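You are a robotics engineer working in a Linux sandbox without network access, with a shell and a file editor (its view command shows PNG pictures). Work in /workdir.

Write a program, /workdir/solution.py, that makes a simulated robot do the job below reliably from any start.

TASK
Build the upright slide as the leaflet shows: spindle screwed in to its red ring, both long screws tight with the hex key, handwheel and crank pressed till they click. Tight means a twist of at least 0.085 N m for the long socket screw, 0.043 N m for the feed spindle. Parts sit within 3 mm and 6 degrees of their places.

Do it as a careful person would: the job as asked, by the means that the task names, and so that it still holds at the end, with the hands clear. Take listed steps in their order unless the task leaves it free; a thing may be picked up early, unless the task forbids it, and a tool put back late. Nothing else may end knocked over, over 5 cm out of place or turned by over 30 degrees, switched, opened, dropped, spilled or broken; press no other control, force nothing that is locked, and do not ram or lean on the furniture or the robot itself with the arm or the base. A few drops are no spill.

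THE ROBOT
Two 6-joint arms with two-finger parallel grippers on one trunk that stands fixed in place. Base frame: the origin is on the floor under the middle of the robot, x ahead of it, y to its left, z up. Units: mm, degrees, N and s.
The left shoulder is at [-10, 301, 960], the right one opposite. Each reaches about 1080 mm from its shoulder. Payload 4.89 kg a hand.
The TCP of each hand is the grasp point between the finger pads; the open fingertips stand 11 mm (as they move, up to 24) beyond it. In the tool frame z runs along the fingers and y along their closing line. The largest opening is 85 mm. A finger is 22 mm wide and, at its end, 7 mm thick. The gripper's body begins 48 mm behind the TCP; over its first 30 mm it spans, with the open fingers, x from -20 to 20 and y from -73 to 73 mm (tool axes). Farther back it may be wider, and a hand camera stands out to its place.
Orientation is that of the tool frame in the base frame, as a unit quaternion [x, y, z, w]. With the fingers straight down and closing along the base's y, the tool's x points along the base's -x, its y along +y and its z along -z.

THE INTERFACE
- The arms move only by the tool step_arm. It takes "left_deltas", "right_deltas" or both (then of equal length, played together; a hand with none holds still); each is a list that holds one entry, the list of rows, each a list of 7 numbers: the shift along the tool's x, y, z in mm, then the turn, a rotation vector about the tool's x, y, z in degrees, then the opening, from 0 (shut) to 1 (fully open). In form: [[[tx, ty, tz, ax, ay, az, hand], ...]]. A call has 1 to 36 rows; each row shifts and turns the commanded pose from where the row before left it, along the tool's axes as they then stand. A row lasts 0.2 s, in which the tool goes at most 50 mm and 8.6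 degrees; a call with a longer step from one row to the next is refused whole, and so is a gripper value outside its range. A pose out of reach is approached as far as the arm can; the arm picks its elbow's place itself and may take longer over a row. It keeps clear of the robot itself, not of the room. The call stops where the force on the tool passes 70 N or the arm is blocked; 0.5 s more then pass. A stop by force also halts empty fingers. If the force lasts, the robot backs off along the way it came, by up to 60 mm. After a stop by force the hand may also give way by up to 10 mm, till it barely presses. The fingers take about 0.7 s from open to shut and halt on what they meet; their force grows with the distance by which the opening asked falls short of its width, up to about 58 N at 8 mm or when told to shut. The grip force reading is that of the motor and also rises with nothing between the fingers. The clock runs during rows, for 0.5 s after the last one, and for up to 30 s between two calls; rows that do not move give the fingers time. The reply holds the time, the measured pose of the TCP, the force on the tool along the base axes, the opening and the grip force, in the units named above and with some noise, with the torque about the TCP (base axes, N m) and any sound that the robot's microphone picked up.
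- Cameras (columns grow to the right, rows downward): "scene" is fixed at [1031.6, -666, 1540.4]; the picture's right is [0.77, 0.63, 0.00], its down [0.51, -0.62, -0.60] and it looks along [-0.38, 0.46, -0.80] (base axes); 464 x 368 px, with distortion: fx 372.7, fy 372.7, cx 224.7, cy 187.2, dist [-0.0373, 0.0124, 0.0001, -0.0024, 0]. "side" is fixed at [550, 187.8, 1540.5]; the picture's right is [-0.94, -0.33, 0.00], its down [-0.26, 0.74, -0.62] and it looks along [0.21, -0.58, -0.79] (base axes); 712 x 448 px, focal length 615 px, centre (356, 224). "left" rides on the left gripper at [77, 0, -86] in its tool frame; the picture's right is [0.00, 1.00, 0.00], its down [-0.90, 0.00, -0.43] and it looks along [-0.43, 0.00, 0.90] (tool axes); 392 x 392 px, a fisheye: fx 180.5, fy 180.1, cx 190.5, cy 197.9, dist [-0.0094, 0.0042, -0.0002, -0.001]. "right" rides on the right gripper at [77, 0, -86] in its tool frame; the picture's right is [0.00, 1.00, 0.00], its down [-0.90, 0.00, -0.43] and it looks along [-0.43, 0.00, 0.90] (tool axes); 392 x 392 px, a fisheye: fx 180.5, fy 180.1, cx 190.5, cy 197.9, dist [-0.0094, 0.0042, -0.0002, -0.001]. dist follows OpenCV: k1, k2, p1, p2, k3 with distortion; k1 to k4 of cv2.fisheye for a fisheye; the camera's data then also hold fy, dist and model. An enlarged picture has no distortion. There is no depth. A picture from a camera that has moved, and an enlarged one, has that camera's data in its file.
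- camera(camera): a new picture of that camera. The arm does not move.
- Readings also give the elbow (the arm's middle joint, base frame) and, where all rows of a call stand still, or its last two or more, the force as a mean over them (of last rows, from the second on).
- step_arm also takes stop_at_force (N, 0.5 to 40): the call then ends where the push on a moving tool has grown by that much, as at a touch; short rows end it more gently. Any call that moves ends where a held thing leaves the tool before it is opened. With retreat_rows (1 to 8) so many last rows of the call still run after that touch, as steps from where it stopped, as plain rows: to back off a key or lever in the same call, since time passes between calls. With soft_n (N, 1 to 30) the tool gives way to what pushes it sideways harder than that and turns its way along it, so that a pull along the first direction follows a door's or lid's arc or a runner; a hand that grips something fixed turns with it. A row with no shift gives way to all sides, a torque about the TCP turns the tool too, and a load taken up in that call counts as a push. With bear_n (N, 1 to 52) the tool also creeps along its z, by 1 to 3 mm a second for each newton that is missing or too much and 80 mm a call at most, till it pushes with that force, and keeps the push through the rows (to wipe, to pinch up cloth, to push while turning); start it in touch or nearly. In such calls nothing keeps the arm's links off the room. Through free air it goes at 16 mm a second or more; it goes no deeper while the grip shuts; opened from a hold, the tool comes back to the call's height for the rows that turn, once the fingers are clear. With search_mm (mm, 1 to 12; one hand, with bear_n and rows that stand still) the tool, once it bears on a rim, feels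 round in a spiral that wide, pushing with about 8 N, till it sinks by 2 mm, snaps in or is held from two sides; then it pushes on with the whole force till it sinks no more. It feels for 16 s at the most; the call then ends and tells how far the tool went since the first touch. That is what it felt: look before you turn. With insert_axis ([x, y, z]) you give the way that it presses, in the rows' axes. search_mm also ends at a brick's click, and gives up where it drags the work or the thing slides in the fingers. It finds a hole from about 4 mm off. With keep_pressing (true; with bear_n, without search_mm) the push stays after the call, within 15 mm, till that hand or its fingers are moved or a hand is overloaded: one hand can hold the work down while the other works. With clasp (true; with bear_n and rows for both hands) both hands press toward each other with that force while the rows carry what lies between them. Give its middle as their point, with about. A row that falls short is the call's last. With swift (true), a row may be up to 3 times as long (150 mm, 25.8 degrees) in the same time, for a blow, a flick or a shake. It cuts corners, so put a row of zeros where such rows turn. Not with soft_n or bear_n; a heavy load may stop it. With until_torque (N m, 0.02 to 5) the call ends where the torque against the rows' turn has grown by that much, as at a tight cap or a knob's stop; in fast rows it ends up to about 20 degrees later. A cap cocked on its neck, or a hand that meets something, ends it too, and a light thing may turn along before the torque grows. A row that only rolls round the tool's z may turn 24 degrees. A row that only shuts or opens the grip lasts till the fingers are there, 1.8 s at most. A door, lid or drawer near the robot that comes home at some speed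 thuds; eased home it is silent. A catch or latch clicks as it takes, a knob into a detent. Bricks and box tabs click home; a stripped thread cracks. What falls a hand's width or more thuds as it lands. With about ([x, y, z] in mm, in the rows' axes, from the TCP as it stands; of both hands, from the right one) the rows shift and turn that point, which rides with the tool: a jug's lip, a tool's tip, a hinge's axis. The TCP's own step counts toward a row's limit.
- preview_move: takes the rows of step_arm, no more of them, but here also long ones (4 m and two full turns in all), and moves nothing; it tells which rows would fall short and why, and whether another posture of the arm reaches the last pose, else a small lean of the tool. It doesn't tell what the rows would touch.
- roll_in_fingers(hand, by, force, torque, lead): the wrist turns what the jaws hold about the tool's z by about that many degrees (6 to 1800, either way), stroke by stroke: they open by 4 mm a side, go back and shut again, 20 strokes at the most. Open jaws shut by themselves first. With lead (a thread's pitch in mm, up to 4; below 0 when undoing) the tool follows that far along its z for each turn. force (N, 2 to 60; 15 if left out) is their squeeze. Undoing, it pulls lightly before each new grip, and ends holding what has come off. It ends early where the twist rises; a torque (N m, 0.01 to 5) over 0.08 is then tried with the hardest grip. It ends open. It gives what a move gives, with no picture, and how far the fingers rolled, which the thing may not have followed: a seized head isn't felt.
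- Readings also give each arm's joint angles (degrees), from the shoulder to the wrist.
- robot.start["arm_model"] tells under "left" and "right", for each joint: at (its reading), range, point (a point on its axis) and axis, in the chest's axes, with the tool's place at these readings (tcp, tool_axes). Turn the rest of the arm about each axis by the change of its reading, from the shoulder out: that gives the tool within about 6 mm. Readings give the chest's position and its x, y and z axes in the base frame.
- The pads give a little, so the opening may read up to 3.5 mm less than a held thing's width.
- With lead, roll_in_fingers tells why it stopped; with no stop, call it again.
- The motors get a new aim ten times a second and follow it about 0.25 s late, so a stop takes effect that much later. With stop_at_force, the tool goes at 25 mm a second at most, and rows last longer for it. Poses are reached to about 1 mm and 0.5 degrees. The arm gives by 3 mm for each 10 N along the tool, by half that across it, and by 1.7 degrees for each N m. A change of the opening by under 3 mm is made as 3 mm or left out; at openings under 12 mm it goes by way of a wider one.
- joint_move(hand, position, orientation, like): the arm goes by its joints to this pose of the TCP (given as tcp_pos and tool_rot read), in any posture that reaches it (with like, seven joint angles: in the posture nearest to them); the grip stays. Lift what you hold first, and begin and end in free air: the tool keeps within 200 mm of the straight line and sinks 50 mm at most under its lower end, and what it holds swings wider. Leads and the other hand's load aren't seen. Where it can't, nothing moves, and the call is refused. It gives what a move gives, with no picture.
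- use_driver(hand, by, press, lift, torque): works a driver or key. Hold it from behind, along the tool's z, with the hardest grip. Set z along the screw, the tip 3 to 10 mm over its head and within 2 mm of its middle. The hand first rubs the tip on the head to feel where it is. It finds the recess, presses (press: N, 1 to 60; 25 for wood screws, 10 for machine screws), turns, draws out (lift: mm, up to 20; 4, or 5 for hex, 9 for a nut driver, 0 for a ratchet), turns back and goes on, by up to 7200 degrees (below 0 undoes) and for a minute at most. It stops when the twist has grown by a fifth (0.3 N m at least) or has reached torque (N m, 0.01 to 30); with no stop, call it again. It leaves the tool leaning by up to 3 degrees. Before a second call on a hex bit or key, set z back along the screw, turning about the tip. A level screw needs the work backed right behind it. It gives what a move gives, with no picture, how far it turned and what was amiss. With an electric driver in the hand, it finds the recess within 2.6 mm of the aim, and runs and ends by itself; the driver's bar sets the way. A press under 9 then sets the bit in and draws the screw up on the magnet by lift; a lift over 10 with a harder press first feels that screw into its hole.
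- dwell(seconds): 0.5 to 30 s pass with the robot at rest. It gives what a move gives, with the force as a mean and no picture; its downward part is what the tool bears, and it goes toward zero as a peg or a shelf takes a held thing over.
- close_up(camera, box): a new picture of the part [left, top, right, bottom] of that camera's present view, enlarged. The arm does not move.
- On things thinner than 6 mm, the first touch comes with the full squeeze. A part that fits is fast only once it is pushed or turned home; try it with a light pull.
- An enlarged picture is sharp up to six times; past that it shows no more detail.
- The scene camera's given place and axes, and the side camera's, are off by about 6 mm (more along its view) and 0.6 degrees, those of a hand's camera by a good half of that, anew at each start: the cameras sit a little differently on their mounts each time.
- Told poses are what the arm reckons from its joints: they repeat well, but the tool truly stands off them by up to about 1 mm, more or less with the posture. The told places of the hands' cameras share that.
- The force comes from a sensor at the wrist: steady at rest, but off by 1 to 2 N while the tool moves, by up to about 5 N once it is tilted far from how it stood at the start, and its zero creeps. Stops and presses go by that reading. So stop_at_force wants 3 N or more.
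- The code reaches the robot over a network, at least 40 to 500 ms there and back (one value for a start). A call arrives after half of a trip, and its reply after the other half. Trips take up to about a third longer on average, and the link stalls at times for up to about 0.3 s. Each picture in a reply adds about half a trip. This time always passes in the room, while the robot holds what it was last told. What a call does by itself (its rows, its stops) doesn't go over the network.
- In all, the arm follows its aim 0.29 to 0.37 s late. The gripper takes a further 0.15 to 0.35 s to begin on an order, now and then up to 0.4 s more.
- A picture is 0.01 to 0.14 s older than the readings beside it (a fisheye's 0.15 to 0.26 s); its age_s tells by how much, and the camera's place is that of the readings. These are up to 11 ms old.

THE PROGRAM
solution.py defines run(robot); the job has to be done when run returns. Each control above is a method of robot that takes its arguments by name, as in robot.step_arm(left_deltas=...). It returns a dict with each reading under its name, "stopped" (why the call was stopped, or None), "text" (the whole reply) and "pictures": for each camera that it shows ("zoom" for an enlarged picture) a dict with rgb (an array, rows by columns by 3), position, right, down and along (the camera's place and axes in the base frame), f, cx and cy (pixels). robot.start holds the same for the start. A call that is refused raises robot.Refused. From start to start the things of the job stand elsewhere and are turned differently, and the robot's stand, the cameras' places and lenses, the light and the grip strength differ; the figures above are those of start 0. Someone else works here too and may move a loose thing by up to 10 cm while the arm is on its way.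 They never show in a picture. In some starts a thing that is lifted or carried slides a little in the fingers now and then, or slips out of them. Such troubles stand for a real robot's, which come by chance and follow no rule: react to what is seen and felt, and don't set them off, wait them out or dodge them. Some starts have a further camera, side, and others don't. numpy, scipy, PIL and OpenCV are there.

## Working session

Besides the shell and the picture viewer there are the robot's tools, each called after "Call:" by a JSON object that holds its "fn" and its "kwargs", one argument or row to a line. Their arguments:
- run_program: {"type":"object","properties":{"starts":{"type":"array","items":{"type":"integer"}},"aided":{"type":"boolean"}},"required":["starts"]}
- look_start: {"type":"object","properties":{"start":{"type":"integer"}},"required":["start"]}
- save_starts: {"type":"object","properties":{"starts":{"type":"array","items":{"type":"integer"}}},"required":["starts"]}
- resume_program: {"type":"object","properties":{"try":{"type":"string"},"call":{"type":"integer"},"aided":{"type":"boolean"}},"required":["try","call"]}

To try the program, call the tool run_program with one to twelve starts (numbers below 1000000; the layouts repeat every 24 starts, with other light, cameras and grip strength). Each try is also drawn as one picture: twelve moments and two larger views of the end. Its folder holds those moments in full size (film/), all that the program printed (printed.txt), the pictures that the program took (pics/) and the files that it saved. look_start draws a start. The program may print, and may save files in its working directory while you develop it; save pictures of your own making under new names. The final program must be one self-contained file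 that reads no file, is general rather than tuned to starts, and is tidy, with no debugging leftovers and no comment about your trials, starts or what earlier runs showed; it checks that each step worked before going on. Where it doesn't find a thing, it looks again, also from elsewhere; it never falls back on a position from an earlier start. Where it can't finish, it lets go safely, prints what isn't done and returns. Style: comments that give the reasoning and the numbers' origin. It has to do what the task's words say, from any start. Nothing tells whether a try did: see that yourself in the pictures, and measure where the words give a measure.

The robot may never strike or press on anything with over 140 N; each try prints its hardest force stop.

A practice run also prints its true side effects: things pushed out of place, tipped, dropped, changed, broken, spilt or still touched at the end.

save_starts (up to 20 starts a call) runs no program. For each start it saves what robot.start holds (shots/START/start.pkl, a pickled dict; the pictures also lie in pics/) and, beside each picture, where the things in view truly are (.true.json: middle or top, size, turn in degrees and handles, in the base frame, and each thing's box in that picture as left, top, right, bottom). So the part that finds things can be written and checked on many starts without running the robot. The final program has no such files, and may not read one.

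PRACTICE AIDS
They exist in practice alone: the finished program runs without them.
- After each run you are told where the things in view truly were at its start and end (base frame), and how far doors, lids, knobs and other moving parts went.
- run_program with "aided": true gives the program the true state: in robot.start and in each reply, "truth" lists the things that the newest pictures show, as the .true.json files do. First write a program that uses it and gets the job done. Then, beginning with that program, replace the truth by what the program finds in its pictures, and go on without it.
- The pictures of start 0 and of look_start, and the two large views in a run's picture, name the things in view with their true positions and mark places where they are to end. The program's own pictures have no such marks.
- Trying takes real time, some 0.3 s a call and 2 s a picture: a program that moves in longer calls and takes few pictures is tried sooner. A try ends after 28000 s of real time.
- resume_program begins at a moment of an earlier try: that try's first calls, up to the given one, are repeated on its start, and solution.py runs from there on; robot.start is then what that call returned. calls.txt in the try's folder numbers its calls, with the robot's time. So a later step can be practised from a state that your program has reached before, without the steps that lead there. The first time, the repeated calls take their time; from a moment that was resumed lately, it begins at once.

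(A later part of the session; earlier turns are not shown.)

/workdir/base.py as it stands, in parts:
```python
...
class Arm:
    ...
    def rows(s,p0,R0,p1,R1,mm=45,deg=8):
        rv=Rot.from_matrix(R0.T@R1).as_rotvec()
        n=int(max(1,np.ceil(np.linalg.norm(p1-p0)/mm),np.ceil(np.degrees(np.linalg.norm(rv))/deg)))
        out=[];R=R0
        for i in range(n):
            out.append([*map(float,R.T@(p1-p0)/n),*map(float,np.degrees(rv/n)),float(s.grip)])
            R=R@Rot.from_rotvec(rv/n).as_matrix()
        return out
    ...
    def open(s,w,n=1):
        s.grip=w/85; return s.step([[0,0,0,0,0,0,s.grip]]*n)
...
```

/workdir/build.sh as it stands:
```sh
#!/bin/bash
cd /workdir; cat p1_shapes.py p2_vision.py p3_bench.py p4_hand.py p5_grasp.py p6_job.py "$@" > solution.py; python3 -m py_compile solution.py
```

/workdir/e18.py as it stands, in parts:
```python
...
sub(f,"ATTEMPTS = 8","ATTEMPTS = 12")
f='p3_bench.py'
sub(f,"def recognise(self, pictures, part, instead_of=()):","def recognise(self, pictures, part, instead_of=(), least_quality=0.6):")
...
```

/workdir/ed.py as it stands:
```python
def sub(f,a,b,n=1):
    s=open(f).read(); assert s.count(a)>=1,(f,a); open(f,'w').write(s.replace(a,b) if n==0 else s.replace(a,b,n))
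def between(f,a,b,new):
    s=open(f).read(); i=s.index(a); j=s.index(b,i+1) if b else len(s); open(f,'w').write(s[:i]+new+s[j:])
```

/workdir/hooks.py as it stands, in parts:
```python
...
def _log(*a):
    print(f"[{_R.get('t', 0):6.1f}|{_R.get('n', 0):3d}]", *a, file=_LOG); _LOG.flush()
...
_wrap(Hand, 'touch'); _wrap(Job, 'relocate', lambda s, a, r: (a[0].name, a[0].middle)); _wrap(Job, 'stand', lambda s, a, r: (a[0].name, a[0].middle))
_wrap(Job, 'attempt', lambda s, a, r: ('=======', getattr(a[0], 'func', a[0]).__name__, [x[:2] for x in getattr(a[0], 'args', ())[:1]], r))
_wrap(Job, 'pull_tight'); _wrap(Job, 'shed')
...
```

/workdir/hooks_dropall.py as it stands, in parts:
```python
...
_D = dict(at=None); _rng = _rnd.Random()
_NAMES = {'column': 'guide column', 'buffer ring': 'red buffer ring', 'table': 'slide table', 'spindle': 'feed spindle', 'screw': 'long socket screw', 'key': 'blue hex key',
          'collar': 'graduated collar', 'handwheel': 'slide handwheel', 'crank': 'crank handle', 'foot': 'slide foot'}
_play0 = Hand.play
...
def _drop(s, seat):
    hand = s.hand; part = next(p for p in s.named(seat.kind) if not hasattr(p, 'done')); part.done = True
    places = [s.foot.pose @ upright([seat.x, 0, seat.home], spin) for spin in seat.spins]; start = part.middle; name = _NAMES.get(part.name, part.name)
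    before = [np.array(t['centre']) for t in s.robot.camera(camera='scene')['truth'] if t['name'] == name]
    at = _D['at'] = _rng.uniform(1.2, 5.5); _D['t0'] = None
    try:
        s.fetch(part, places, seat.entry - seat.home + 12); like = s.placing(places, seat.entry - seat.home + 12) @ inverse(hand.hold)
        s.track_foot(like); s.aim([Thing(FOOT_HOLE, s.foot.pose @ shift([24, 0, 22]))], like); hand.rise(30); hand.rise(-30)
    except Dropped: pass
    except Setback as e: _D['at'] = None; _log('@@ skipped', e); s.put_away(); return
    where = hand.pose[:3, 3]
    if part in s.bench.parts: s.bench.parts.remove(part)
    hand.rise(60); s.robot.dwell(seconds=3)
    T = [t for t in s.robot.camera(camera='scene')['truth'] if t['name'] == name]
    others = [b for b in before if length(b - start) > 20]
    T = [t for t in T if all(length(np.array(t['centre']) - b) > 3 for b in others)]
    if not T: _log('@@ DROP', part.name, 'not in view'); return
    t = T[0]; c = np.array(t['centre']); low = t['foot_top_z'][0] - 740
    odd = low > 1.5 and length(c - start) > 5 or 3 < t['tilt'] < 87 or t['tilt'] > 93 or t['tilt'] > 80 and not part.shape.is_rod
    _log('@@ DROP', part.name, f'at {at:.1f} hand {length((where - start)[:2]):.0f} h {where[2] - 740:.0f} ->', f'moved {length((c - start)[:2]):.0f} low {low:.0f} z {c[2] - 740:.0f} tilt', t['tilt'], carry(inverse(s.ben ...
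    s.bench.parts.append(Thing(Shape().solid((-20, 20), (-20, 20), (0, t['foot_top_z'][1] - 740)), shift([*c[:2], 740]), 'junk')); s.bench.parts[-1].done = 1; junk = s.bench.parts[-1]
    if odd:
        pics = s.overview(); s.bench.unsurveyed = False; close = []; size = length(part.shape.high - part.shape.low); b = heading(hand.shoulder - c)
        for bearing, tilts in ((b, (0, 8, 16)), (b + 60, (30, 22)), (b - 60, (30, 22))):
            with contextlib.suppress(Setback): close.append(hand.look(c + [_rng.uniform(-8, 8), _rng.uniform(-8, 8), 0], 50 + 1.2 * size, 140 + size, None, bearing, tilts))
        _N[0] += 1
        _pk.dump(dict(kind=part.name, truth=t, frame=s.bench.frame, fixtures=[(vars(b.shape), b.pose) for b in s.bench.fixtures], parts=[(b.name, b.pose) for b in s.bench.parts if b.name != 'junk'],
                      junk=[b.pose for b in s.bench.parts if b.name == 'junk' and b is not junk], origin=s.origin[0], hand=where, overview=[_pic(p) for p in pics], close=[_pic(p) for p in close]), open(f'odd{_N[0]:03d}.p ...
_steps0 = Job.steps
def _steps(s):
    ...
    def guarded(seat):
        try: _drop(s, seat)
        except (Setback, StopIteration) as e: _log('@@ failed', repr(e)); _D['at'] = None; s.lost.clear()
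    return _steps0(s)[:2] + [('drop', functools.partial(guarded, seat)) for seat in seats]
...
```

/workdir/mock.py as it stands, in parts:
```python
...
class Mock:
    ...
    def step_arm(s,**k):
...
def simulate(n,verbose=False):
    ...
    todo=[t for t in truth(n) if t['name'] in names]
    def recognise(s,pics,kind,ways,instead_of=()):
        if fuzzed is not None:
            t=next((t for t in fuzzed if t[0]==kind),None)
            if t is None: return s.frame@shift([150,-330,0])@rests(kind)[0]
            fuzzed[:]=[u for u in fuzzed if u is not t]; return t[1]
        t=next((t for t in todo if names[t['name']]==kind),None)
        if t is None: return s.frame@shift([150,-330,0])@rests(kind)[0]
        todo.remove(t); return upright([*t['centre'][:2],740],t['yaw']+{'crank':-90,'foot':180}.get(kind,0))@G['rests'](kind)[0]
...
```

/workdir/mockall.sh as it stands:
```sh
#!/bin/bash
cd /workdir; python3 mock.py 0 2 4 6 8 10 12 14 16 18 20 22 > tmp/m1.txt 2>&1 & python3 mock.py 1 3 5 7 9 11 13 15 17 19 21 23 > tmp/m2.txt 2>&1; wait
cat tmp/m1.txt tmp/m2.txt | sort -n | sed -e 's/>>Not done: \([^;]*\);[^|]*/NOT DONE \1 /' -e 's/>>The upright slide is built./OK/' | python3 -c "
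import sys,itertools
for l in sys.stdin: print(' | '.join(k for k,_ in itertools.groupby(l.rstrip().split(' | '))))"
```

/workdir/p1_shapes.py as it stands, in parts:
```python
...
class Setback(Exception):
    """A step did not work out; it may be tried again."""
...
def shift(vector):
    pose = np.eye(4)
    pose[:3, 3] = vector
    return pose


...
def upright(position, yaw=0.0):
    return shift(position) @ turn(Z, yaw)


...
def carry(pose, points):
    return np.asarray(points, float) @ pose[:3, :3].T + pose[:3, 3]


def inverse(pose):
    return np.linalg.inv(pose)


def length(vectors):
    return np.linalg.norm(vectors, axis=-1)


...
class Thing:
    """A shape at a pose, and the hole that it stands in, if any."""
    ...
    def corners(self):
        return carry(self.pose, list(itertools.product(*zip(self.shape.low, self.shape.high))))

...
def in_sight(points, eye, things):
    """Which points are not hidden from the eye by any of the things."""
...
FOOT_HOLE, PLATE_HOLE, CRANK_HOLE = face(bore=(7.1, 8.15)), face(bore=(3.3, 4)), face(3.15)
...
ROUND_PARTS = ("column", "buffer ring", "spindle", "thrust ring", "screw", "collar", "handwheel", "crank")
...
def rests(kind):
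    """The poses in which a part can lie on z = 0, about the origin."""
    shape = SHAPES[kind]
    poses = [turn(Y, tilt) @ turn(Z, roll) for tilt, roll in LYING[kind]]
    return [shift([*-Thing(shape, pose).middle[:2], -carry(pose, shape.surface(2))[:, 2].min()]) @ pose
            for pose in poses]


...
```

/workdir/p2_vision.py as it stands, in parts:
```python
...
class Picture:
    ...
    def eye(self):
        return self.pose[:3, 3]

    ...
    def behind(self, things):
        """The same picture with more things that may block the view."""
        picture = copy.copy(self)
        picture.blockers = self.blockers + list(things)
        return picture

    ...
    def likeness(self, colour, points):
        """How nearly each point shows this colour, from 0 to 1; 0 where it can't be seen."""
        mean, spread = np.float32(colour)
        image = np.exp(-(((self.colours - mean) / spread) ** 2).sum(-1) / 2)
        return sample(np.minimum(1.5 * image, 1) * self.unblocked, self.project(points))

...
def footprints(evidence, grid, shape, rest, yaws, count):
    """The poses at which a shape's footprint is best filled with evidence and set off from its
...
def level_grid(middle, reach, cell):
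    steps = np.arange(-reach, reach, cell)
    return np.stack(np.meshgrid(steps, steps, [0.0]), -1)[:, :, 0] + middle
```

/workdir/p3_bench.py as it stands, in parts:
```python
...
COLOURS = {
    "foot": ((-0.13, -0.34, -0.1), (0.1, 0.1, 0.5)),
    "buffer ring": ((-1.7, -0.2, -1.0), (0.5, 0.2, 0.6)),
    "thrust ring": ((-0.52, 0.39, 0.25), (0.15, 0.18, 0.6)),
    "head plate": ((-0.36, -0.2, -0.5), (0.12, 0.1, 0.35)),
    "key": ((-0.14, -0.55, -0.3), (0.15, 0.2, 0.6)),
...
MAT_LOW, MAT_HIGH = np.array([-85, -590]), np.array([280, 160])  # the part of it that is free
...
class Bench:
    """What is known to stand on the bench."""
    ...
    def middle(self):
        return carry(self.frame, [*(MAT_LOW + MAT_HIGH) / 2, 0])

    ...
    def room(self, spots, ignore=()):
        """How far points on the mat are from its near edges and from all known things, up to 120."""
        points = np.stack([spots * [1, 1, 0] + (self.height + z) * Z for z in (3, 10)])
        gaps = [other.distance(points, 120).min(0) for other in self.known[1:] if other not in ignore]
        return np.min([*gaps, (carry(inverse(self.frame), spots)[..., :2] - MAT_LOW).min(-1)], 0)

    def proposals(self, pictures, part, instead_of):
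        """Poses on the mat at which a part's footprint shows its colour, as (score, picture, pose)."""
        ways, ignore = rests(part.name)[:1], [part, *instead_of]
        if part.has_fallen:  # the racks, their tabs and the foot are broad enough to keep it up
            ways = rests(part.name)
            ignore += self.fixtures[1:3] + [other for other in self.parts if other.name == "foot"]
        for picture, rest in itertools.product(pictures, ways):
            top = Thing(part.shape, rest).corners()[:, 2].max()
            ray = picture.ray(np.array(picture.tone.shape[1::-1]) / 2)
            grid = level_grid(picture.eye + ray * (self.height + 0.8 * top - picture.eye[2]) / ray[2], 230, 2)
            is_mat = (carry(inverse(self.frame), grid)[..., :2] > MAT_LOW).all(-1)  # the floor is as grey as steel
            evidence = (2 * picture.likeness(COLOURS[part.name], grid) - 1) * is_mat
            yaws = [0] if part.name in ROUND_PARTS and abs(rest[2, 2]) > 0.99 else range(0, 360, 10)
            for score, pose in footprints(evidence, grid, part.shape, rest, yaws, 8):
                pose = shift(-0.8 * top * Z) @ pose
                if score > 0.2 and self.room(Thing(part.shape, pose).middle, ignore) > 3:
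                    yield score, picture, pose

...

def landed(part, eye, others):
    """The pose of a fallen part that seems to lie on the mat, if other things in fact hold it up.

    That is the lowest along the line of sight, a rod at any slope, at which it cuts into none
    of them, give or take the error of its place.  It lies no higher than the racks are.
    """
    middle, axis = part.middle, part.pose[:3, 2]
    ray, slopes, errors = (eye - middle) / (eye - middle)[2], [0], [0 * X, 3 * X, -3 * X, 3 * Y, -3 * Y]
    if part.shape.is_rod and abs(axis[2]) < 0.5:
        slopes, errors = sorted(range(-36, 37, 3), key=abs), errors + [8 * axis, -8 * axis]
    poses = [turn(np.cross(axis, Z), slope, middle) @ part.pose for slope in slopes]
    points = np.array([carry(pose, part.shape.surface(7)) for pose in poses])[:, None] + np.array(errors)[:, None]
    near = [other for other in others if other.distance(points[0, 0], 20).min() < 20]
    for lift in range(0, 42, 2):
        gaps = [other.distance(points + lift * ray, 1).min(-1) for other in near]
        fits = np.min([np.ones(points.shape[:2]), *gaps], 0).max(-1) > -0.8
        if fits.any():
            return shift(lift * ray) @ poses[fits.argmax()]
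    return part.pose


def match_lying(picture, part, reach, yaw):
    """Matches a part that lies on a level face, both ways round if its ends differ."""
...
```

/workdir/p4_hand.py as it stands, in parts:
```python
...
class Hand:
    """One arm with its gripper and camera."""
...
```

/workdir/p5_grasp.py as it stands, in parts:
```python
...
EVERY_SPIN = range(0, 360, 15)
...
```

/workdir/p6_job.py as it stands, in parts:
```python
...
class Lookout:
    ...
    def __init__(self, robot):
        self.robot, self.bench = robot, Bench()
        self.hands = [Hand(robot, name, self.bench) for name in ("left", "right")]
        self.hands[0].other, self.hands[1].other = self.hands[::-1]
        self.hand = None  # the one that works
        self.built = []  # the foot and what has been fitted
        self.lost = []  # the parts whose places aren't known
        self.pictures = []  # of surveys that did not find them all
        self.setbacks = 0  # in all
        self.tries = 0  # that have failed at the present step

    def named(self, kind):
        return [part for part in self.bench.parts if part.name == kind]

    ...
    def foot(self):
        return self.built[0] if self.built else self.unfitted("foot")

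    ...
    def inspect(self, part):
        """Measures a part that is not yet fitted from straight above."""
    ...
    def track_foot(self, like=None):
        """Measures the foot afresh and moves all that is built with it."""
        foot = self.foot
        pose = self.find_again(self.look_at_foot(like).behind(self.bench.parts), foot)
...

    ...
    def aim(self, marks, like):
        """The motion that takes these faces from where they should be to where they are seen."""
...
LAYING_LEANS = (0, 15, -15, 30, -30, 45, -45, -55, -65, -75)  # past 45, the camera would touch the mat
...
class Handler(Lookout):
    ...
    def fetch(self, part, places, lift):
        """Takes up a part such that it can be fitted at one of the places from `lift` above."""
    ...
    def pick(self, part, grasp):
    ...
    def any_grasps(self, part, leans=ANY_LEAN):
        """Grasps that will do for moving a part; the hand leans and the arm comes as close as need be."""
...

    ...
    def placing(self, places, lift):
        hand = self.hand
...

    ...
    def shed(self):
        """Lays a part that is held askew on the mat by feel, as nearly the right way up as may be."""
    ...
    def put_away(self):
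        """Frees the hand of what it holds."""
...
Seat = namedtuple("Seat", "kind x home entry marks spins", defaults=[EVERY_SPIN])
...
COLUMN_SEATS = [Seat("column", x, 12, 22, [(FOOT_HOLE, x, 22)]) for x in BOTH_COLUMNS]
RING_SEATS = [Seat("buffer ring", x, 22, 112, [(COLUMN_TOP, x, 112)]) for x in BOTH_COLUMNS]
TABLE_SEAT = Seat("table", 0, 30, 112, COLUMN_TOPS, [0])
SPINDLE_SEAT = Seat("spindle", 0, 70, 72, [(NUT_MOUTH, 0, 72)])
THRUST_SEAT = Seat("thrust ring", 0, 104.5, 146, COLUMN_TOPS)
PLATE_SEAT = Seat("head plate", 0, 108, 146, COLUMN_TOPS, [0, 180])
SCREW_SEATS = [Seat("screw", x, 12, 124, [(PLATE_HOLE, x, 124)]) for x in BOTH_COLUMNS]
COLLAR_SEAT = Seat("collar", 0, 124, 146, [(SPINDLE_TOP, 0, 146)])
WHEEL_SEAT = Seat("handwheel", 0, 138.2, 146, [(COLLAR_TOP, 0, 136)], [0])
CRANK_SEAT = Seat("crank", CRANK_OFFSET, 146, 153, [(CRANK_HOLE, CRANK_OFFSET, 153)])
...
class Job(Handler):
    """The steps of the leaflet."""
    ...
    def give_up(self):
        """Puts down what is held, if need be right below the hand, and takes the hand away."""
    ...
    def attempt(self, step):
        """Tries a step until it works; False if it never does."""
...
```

```bash
cd /workdir && cat > e19.py <<'EOF'
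from ed import *
f='p3_bench.py'
between(f,"    def proposals(self","def landed",'''    def proposals(self, pictures, part, rest, ignore):
        """Poses on the mat at which a part's footprint shows its colour, as (score, picture, pose)."""
        top, proposals = Thing(part.shape, rest).corners()[:, 2].max(), []
        yaws = [0] if part.name in ROUND_PARTS and abs(rest[2, 2]) > 0.99 else range(0, 360, 10)
        for picture in pictures:
            ray = picture.ray(np.array(picture.tone.shape[1::-1]) / 2)
            grid = level_grid(picture.eye + ray * (self.height + 0.8 * top - picture.eye[2]) / ray[2], 230, 2)
            is_mat = (carry(inverse(self.frame), grid)[..., :2] > MAT_LOW).all(-1)  # the floor is as grey as steel
            evidence = (2 * picture.likeness(COLOURS[part.name], grid) - 1) * is_mat
            for score, pose in footprints(evidence, grid, part.shape, rest, yaws, 8):
                pose = shift(-0.8 * top * Z) @ pose
                if score > 0.2 and self.room(Thing(part.shape, pose).middle, ignore) > 3:
                    proposals.append((score, picture, pose))
        return sorted(proposals, key=lambda proposal: -proposal[0])

    def recognise(self, pictures, part, instead_of=(), least_quality=0.6):
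        """The poses at which the pictures show a loose part, one for each place, the likeliest first.

        Its colour and footprint propose places, and its edges decide between them.
        """
        def near(thing, entries):
            return sum(length((other.middle - thing.middle)[:2]) < 25 for _, other in entries)

        ways, ignore, found = rests(part.name)[:1], [part, *instead_of], []
        others = [other for other in self.known if other not in ignore]
        if part.has_fallen:  # the racks, their tabs and the foot are broad enough to keep it up
            ways = rests(part.name)
            ignore += self.fixtures[1:3] + [other for other in self.parts if other.name == "foot"]
        for rest in ways:
            tried = []
            for score, picture, pose in self.proposals(pictures, part, rest, ignore):
                thing = Thing(part.shape, pose, part.name)
                if len(tried) < 8 and near(thing, tried) < 3:
                    thing.pose = landed(thing, picture.eye, others) if part.has_fallen else pose
                    if in_sight(thing.middle[None], picture.eye, others).all():
                        thing.pose, quality, _ = match_lying(picture.behind(others), thing, 9, 12)
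                        tried.append((score * quality * (quality > least_quality), thing))
            # Holes go right through, so a flat part on its back passes for upright as well.
            favour = 1.08 if rest[2, 2] < -0.9 and part.name != "table" else 1
            found += [(favour * merit, thing) for merit, thing in tried if merit > 0.15]
        found.sort(key=lambda entry: -entry[0])
        return [thing.pose for i, (_, thing) in enumerate(found) if not near(thing, found[:i])]


''')
sub('mock.py',"""    def recognise(s,pics,kind,ways,instead_of=()):
""","""    def recognise(s,pics,part,instead_of=()): return [recognise1(s,part.name)]
    def recognise1(s,kind):
""")
EOF
python3 e19.py; python3 t_odd.py runs/042*/odd*.pkl | grep -v "^      " | cut -c1-250; ./mockall.sh
```

```text
runs/042_start192/odd010.pkl table [525. -51.  21.] 180 -6.0
   overview [([169.0, -256.0, 738.0], 90)] 21.3s
   close [] 1.0s
runs/042_start192/odd016.pkl screw [ 716. -120.  806.] 4 -122.0
   overview [([51.0, -33.0, -59.0], 90), ([11.0, -86.0, -43.0], 105), ([-23.0, -263.0, -59.0], 90)] 3.2s
   close [([53.0, -29.0, -59.0], 90)] 0.4s
runs/042_start205/odd005.pkl column [ 617. -131.  748.] 94 -125.0
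   overview [([160.0, -28.0, 79.0], 0), ([0.0, -1.0, 0.0], 90), ([-20.0, -119.0, 0.0], 90), ([-18.0, 91.0, 0.0], 90), ([-17.0, -269.0, 0.0], 90), ([-18.0, -419.0, 0.0], 90)] 3.8s
   close [([0.0, -0.0, 2.0], 84)] 0.6s
runs/042_start205/odd009.pkl buffer ring [ 969. -279.  744.] 180 39.0
   overview [([-229.0, -8.0, 1.0], 0), ([-0.0, 1.0, 1.0], 0)] 3.1s
   close [([-0.0, 0.0, 1.0], 0)] 0.4s
runs/042_start205/odd015.pkl head plate [ 940. -339.  748.] 180 69.0
   overview [([0.0, -0.0, 1.0], 180), ([-85.0, 163.0, 9.0], 90)] 13.8s
   close [([0.0, -0.0, 1.0], 180)] 1.6s
runs/042_start205/odd020.pkl collar [ 852. -287.  768.] 0 11.0
   overview [([-1.0, -0.0, 1.0], 0), ([-203.0, 139.0, -12.0], 90), ([-73.0, 147.0, 15.0], 0)] 3.9s
   close [([0.0, -0.0, 1.0], 0)] 0.5s
runs/042_start205/odd023.pkl handwheel [ 839. -369.  766.] 90 64.0
   overview [([-1.0, -1.0, 2.0], 90), ([-202.0, 223.0, 2.0], 90), ([21.0, 200.0, 2.0], 90)] 6.3s
   close [([-0.0, -0.0, 2.0], 90)] 0.9s
0 | L0 | OK | 433 calls 94 pics 1130s cpu 20
1 | L1 | move table 15 | OK | 454 calls 96 pics 1197s cpu 22
2 | L2 | move crank 0 | OK | 451 calls 96 pics 1196s cpu 20
3 | L3 | move head plate 25 | stand key [91. 68.  4.] | move crank 15 | OK | 519 calls 108 pics 1313s cpu 31
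4 | L4 | move buffer ring 25 | OK | 454 calls 96 pics 1194s cpu 19
5 | L5 | move crank 0 | OK | 448 calls 96 pics 1154s cpu 18
6 | L6 | move collar 25 | OK | 451 calls 96 pics 1172s cpu 19
7 | L7 | move foot 0 | OK | 451 calls 96 pics 1177s cpu 18
8 | L8 | move buffer ring 35 | move table 35 | OK | 463 calls 98 pics 1226s cpu 18
9 | L9 | move table 0 | move foot 0 | move crank 25 | OK | 494 calls 101 pics 1233s cpu 39
10 | L10 | move crank 0 | OK | 444 calls 96 pics 1130s cpu 19
11 | L11 | move foot 0 | move collar 25 | move buffer ring 25 | OK | 497 calls 100 pics 1266s cpu 20
12 | L12 | move foot 0 | move buffer ring 25 | stand key [ 121. -374.    0.] | move thrust ring 25 | move head plate 15 | OK | 552 calls 112 pics 1395s cpu 39
13 | L13 | OK | 429 calls 94 pics 1119s cpu 16
14 | L14 | OK | 429 calls 94 pics 1115s cpu 16
15 | L15 | move foot 0 | move head plate 15 | move crank 55 | stand key [ -37. -280.    0.] | move thrust ring 15 | OK | 559 calls 112 pics 1400s cpu 40
16 | L16 | move crank 0 | OK | 449 calls 96 pics 1152s cpu 18
17 | L17 | move foot 0 | move crank 15 | OK | 471 calls 99 pics 1197s cpu 20
18 | L18 | move crank 35 | move table 45 | move head plate 35 | OK | 492 calls 101 pics 1288s cpu 24
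19 | L19 | move head plate 35 | move crank 25 | OK | 461 calls 98 pics 1196s cpu 16
20 | L20 | move crank 0 | OK | 446 calls 96 pics 1144s cpu 18
21 | L21 | move foot 15 | stand key [91. 68.  4.] | move collar 0 | move crank 0 | OK | 538 calls 110 pics 1332s cpu 80
22 | L22 | move crank 0 | OK | 450 calls 96 pics 1147s cpu 17
23 | L23 | move head plate 25 | move crank 0 | OK | 463 calls 98 pics 1178s cpu 19
```

```bash
cd /workdir && python3 - <<'EOF'
from ed import *
sub('p3_bench.py',"""            is_mat = (carry(inverse(self.frame), grid)[..., :2] > MAT_LOW).all(-1)  # the floor is as grey as steel
""","""            # The floor and the bench's rim are as grey as steel, so they count for nothing.
            is_mat = (carry(inverse(self.frame), grid)[..., :2] > MAT_LOW + 6).all(-1)
""")
EOF
cat > hooks_rec.py <<'EOF'

# ---- recovery experiments (development only)
import random as _rnd
_D = dict(at=None, failed=False); _rng = _rnd.Random()
_FLIPS = ('table', 'head plate', 'handwheel', 'collar'); _DROPS = 1.0; _BUILD = True
_NAMES = {'column': 'guide column', 'buffer ring': 'red buffer ring', 'table': 'slide table', 'spindle': 'feed spindle', 'screw': 'long socket screw', 'key': 'blue hex key',
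          'collar': 'graduated collar', 'handwheel': 'slide handwheel', 'crank': 'crank handle', 'foot': 'slide foot'}
_play0 = Hand.play
def _play(s, rows, **o):
    if _D['at'] is not None and s.held is not None and not o:
        if _D.get('t0') is None: _D['t0'] = _R['t']
        k = max(0, int((_D['t0'] + _D['at'] - _R['t'] - 0.4) / 0.2))
        if k < min(len(rows), 30):
            w = s.width; _D['at'] = None
            out = [[*map(float, r), 0.0] for r in rows[:k]] + [[*map(float, r), min(1, (w + 9) / 85)] for r in (list(rows[k:k + 3]) + [np.zeros(6)] * 3)[:3]] + [[0] * 6 + [0.0]] * 2
            s.reply = s.robot.step_arm(**{s.name + '_deltas': [out[:36]]})
            return _play0(s, [np.zeros(6)] * 2)
    return _play0(s, rows, **o)
Hand.play = _play
def _pic(p): return dict(lens=p.lens, pose=p.pose, tool=p.tool, blockers=[(vars(b.shape), b.pose) for b in p.blockers])
def _true(s, part):
    T = [t for t in s.robot.camera(camera='scene')['truth'] if t['name'] == _NAMES.get(part.name, part.name)]
    others = [p.middle for p in s.named(part.name) if p is not part]
    return max(T, key=lambda t: min([length(np.array(t['centre']) - o) for o in others], default=0), default=None)
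def _show(s, t): return 'unseen' if t is None else f"{carry(inverse(s.bench.frame), t['centre']).round()} tilt {t['tilt']} low {t['foot_top_z'][0] - 740:.0f}"
_recognise0 = Bench.recognise
def _recognise(b, pictures, part, *a, **k):
    r = _recognise0(b, pictures, part, *a, **k)
    if part.has_fallen:
        s = _D['job']; t = _true(s, part); _N[0] += 1
        _log('@@   seen', _N[0], len(pictures), [(*carry(inverse(b.frame), Thing(part.shape, p).middle).round().tolist(), round(np.degrees(np.arccos(p[2, 2])))) for p in r[:4]], 'truly', _show(s, t))
        _pk.dump(dict(kind=part.name, truth=t, frame=b.frame, fixtures=[(vars(f.shape), f.pose) for f in b.fixtures], parts=[(p.name, p.pose) for p in b.parts if p is not part],
                      overview=[_pic(p) for p in pictures] * (len(pictures) > 1), close=[_pic(p) for p in pictures] * (len(pictures) == 1)), open(f'odd{_N[0]:03d}.pkl', 'wb'))
    return r
Bench.recognise = _recognise
def _trial(s, part, label, act):
    n, state = s.setbacks, dict(done=False)
    def step():
        if not state['done']:
            state['done'] = True
            try: act()
            finally: _D['at'] = None; s.robot.dwell(seconds=2); _log('@@', label, part.name, '->', _show(s, _true(s, part)))
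            if part.has_fallen: raise Setback('flipped')
        s.put_away()
    ok = s.attempt(step); t = _true(s, part)
    _log('@@ RESULT', 'ok' if ok else 'FAILED', s.setbacks - n, 'setbacks', _show(s, t), '' if t is None or not ok else f"off {length(part.middle - t['centre']):.0f} tilt {np.degrees(np.arccos(part.pose[2, 2])):.0f}")
    if not ok:
        _D['failed'] = True; s.give_up(); part.has_fallen = False
        if part in s.lost: s.lost.remove(part)
        if part in s.bench.parts: s.bench.parts.remove(part)
def _drop(s, seat):
    hand = s.hand; part = next(p for p in s.named(seat.kind) if not hasattr(p, 'done')); part.done = True
    places = [s.foot.pose @ upright([seat.x, 0, seat.home], spin) for spin in seat.spins]
    at = _rng.uniform(2.5, 6.5)
    def act():
        s.fetch(part, places, seat.entry - seat.home + 12); _D['at'] = at - 1; _D['t0'] = None
        like = s.placing(places, seat.entry - seat.home + 12) @ inverse(hand.hold)
        s.track_foot(like); s.aim([Thing(FOOT_HOLE, s.foot.pose @ shift([24, 0, 22]))], like)
    if _rng.random() < _DROPS: _trial(s, part, f'DROP at {at:.1f}', act)
def _flip(s, kind):
    global LAYING_LEANS
    part = s.named(kind)[0]; was = LAYING_LEANS; lean = _rng.choice([-75, -75, -45])
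    def act():
        global LAYING_LEANS
        s.inspect(part); grasp = next(filter(s.is_usable, s.any_grasps(part, [45])), None)
        if grasp is None: return
        s.pick(part, grasp); s.hand.is_askew = True; LAYING_LEANS = (lean,)
        try: s.shed()
        finally: LAYING_LEANS = was
    _trial(s, part, f'FLIP {lean}', act)
_steps0 = Job.steps
def _steps(s):
    _D['job'] = s
    seats = [*COLUMN_SEATS, *RING_SEATS, TABLE_SEAT, SPINDLE_SEAT, THRUST_SEAT, PLATE_SEAT, *SCREW_SEATS, Seat('key', 24, 136, 140, []) ._replace(spins=EVERY_SPIN), COLLAR_SEAT, WHEEL_SEAT, CRANK_SEAT]
    def guarded(f, x):
        try: f(s, x)
        except (Setback, StopIteration, IndexError) as e: _log('@@ failed', repr(e)); _D['at'] = None; s.lost.clear(); _D['failed'] = True
    def gate():
        if _D['failed'] or not _BUILD: raise SystemExit
    steps = _steps0(s)
    return (steps[:2] + [('flip', functools.partial(guarded, _flip, k)) for k in _FLIPS]
            + [('drop', functools.partial(guarded, _drop, seat)) for seat in seats] + [('gate', gate)] + steps[2:])
Job.steps = _steps
EOF
sed -i "s/\[x\[:2\] for x in getattr(a\[0\], 'args', ())\[:1\]\]/[x[:2] for x in getattr(a[0], 'args', ())[:1] if isinstance(x, tuple)]/" hooks.py
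(cat hooks_rec.py; echo "_DROPS = 0; _BUILD = False") > tmp/h.py; ./build.sh hooks.py tmp/h.py
```

```text
(no output)
```

Call:
{"fn": "run_program", "kwargs": {
  "starts": [13,14,16],
  "aided": true
}}

```text
start 13: the program ran to its end; ended at 405 s after 194 calls; force stops 0; side effects: none; picture: runs/044_start13/film.png
truly, at the start (base frame, mm): slide foot middle [866.0, -309.0, 751.0], turned 159.0 degrees; guide column middle [685.0, -140.0, 794.0], turned -90.0 degrees; red buffer ring middle [723.0, -286.0, 744.0], turned 7.0 degrees; guide column middle [730.0, -140.0, 794.0], turned -90.0 degrees; red buffer ring middle [869.0, -22.0, 744.0], turned 78.0 degrees; slide table middle [870.0, -194.0, 761.0], turned -133.0 degrees; thrust ring middle [734.0, -242.0, 743.0], turned 67.0 degrees; head plate middle [676.0, -437.0, 748.0], turned 168.0 degrees; graduated collar middle [663.0, -229.0, 746.0], turned 73.0 degrees; long socket screw middle [684.0, -72.0, 806.0], turned -90.0 degrees; long socket screw middle [720.0, -72.0, 806.0], turned -90.0 degrees; feed spindle middle [775.0, -140.0, 786.0], turned -90.0 degrees; slide handwheel middle [780.0, -438.0, 748.0], turned -65.0 degrees; crank handle middle [912.0, -108.0, 746.0], turned -98.0 degrees; stepped shaft middle [680.0, 40.0, 774.0], turned -90.0 degrees; blue hex key middle [776.0, -72.0, 797.0], turned -90.0 degrees
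truly, at the end (base frame, mm): slide foot middle [866.0, -309.0, 751.0], turned 159.0 degrees; guide column middle [685.0, -140.0, 794.0], turned -90.0 degrees; red buffer ring middle [723.0, -286.0, 744.0], turned 7.0 degrees; guide column middle [730.0, -140.0, 794.0], turned -90.0 degrees; red buffer ring middle [869.0, -22.0, 744.0], turned 78.0 degrees; slide table middle [640.0, -328.0, 761.0], turned 140.0 degrees; thrust ring middle [734.0, -242.0, 743.0], turned 67.0 degrees; head plate middle [869.0, -505.0, 748.0], turned 58.0 degrees; graduated collar middle [795.0, -432.0, 746.0], turned 45.0 degrees; long socket screw middle [684.0, -72.0, 806.0], turned -90.0 degrees; long socket screw middle [720.0, -72.0, 806.0], turned -90.0 degrees; feed spindle middle [775.0, -140.0, 786.0], turned -90.0 degrees; slide handwheel middle [689.0, -435.0, 748.0], turned -127.0 degrees; crank handle middle [912.0, -108.0, 746.0], turned -98.0 degrees; leaflet middle [1082.0, -334.0, 873.0], turned -94.0 degrees; blue hex key middle [776.0, -72.0, 797.0], turned -90.0 degrees
  setback: flipped
  setback: flipped
  setback: flipped
  setback: flipped

start 14: the program ran to its end; ended at 1404 s after 554 calls; force stops 0; side effects: none; picture: runs/044_start14/film.png
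truly, at the start (base frame, mm): slide foot middle [826.0, -377.0, 751.0], turned 75.0 degrees; guide column middle [685.0, -140.0, 794.0], turned -90.0 degrees; red buffer ring middle [908.0, -190.0, 744.0], turned -17.0 degrees; guide column middle [730.0, -140.0, 794.0], turned -90.0 degrees; red buffer ring middle [898.0, -252.0, 744.0], turned -161.0 degrees; slide table middle [767.0, -250.0, 761.0], turned 175.0 degrees; thrust ring middle [679.0, -264.0, 743.0], turned 95.0 degrees; head plate middle [664.0, -384.0, 748.0], turned 98.0 degrees; graduated collar middle [714.0, -462.0, 746.0], turned 91.0 degrees; long socket screw middle [684.0, -72.0, 806.0], turned -90.0 degrees; long socket screw middle [720.0, -72.0, 806.0], turned -90.0 degrees; feed spindle middle [775.0, -140.0, 786.0], turned -90.0 degrees; slide handwheel middle [779.0, -511.0, 748.0], turned 78.0 degrees; crank handle middle [737.0, -349.0, 746.0], turned -74.0 degrees; stepped shaft middle [680.0, 40.0, 774.0], turned -90.0 degrees; short shaft middle [715.0, 40.0, 767.0], turned -90.0 degrees
truly, at the end (base frame, mm): slide foot middle [826.0, -377.0, 751.0], turned 75.0 degrees; guide column middle [685.0, -140.0, 794.0], turned -90.0 degrees; red buffer ring middle [908.0, -190.0, 744.0], turned -17.0 degrees; guide column middle [730.0, -140.0, 794.0], turned -85.0 degrees; red buffer ring middle [898.0, -252.0, 744.0], turned -161.0 degrees; slide table middle [887.0, -502.0, 761.0], turned -1.0 degrees; thrust ring middle [679.0, -264.0, 743.0], turned 95.0 degrees; head plate middle [650.0, -387.0, 748.0], turned -40.0 degrees; graduated collar middle [637.0, -216.0, 746.0], turned -153.0 degrees; long socket screw middle [684.0, -72.0, 806.0], turned -90.0 degrees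; long socket screw middle [716.0, -70.0, 806.0], turned -90.0 degrees; feed spindle middle [775.0, -140.0, 786.0], turned -91.0 degrees; slide handwheel middle [734.0, -244.0, 748.0], turned -120.0 degrees; crank handle middle [737.0, -349.0, 746.0], turned -74.0 degrees; blue hex key middle [774.0, -71.0, 797.0], turned -114.0 degrees; stepped shaft middle [680.0, 40.0, 774.0], turned -90.0 degrees
truly, parts that move: door turns from 0 (shut) to 100 (open) degrees: 0 at the start, 0 to 0 on the way, 0 at the end
  setback: flipped
  setback: the table is not where it was
  setback: not found: table
  setback: not found: table
  setback: not found: table, head plate, crank
  setback: a move was stopped in row 6 (right hand): the held thing left the tool; the commanded pose is now the measured one
  setback: not found: crank
  setback: the crank is not where it was
  setback: flipped
  setback: flipped
  setback: flipped

start 16: the program ran to its end; ended at 724 s after 353 calls; force stops 1, the hardest at 78 N; side effects: none; picture: runs/044_start16/film.png
truly, at the start (base frame, mm): slide foot middle [807.0, -363.0, 751.0], turned 44.0 degrees; guide column middle [685.0, -190.0, 794.0], turned -90.0 degrees; red buffer ring middle [879.0, -96.0, 744.0], turned -20.0 degrees; guide column middle [730.0, -190.0, 794.0], turned -90.0 degrees; red buffer ring middle [885.0, -249.0, 744.0], turned -69.0 degrees; slide table middle [658.0, -410.0, 761.0], turned -86.0 degrees; thrust ring middle [668.0, -64.0, 743.0], turned 82.0 degrees; head plate middle [735.0, -543.0, 748.0], turned 54.0 degrees; graduated collar middle [657.0, -252.0, 746.0], turned 98.0 degrees; long socket screw middle [684.0, -122.0, 806.0], turned -90.0 degrees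; long socket screw middle [720.0, -122.0, 806.0], turned -90.0 degrees; feed spindle middle [775.0, -190.0, 786.0], turned -90.0 degrees; slide handwheel middle [860.0, -511.0, 748.0], turned 42.0 degrees; crank handle middle [833.0, -251.0, 746.0], turned -6.0 degrees; stepped shaft middle [680.0, -10.0, 774.0], turned -90.0 degrees; short shaft middle [715.0, -10.0, 767.0], turned -90.0 degrees
truly, at the end (base frame, mm): slide foot middle [807.0, -363.0, 751.0], turned 44.0 degrees; guide column middle [685.0, -190.0, 794.0], turned -90.0 degrees; red buffer ring middle [879.0, -96.0, 744.0], turned -20.0 degrees; guide column middle [730.0, -190.0, 794.0], turned -90.0 degrees; red buffer ring middle [885.0, -249.0, 744.0], turned -69.0 degrees; slide table middle [669.0, -406.0, 778.0], turned 102.0 degrees; thrust ring middle [668.0, -64.0, 743.0], turned 82.0 degrees; head plate middle [745.0, -531.0, 748.0], turned 40.0 degrees; graduated collar middle [657.0, -252.0, 746.0], turned 98.0 degrees; long socket screw middle [684.0, -122.0, 806.0], turned -90.0 degrees; long socket screw middle [720.0, -122.0, 806.0], turned -90.0 degrees; feed spindle middle [775.0, -190.0, 786.0], turned -90.0 degrees; slide handwheel middle [871.0, -581.0, 748.0], turned 85.0 degrees; crank handle middle [833.0, -251.0, 746.0], turned -6.0 degrees; blue hex key middle [776.0, -122.0, 797.0], turned -90.0 degrees; stepped shaft middle [680.0, -10.0, 774.0], turned -90.0 degrees
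  setback: flipped
  setback: the table is not where it was
  setback: no way to take hold of the table
  setback: no way to take hold of the table
  setback: no way to take hold of the table
  setback: no way to take hold of the table
  setback: no way to take hold of the table
  setback: no way to take hold of the table
  setback: no way to take hold of the table
  setback: no way to take hold of the table
  setback: no way to take hold of the table
  setback: no way to take hold of the table
  setback: flipped
  setback: flipped
  setback: the fingers met something above the collar
```

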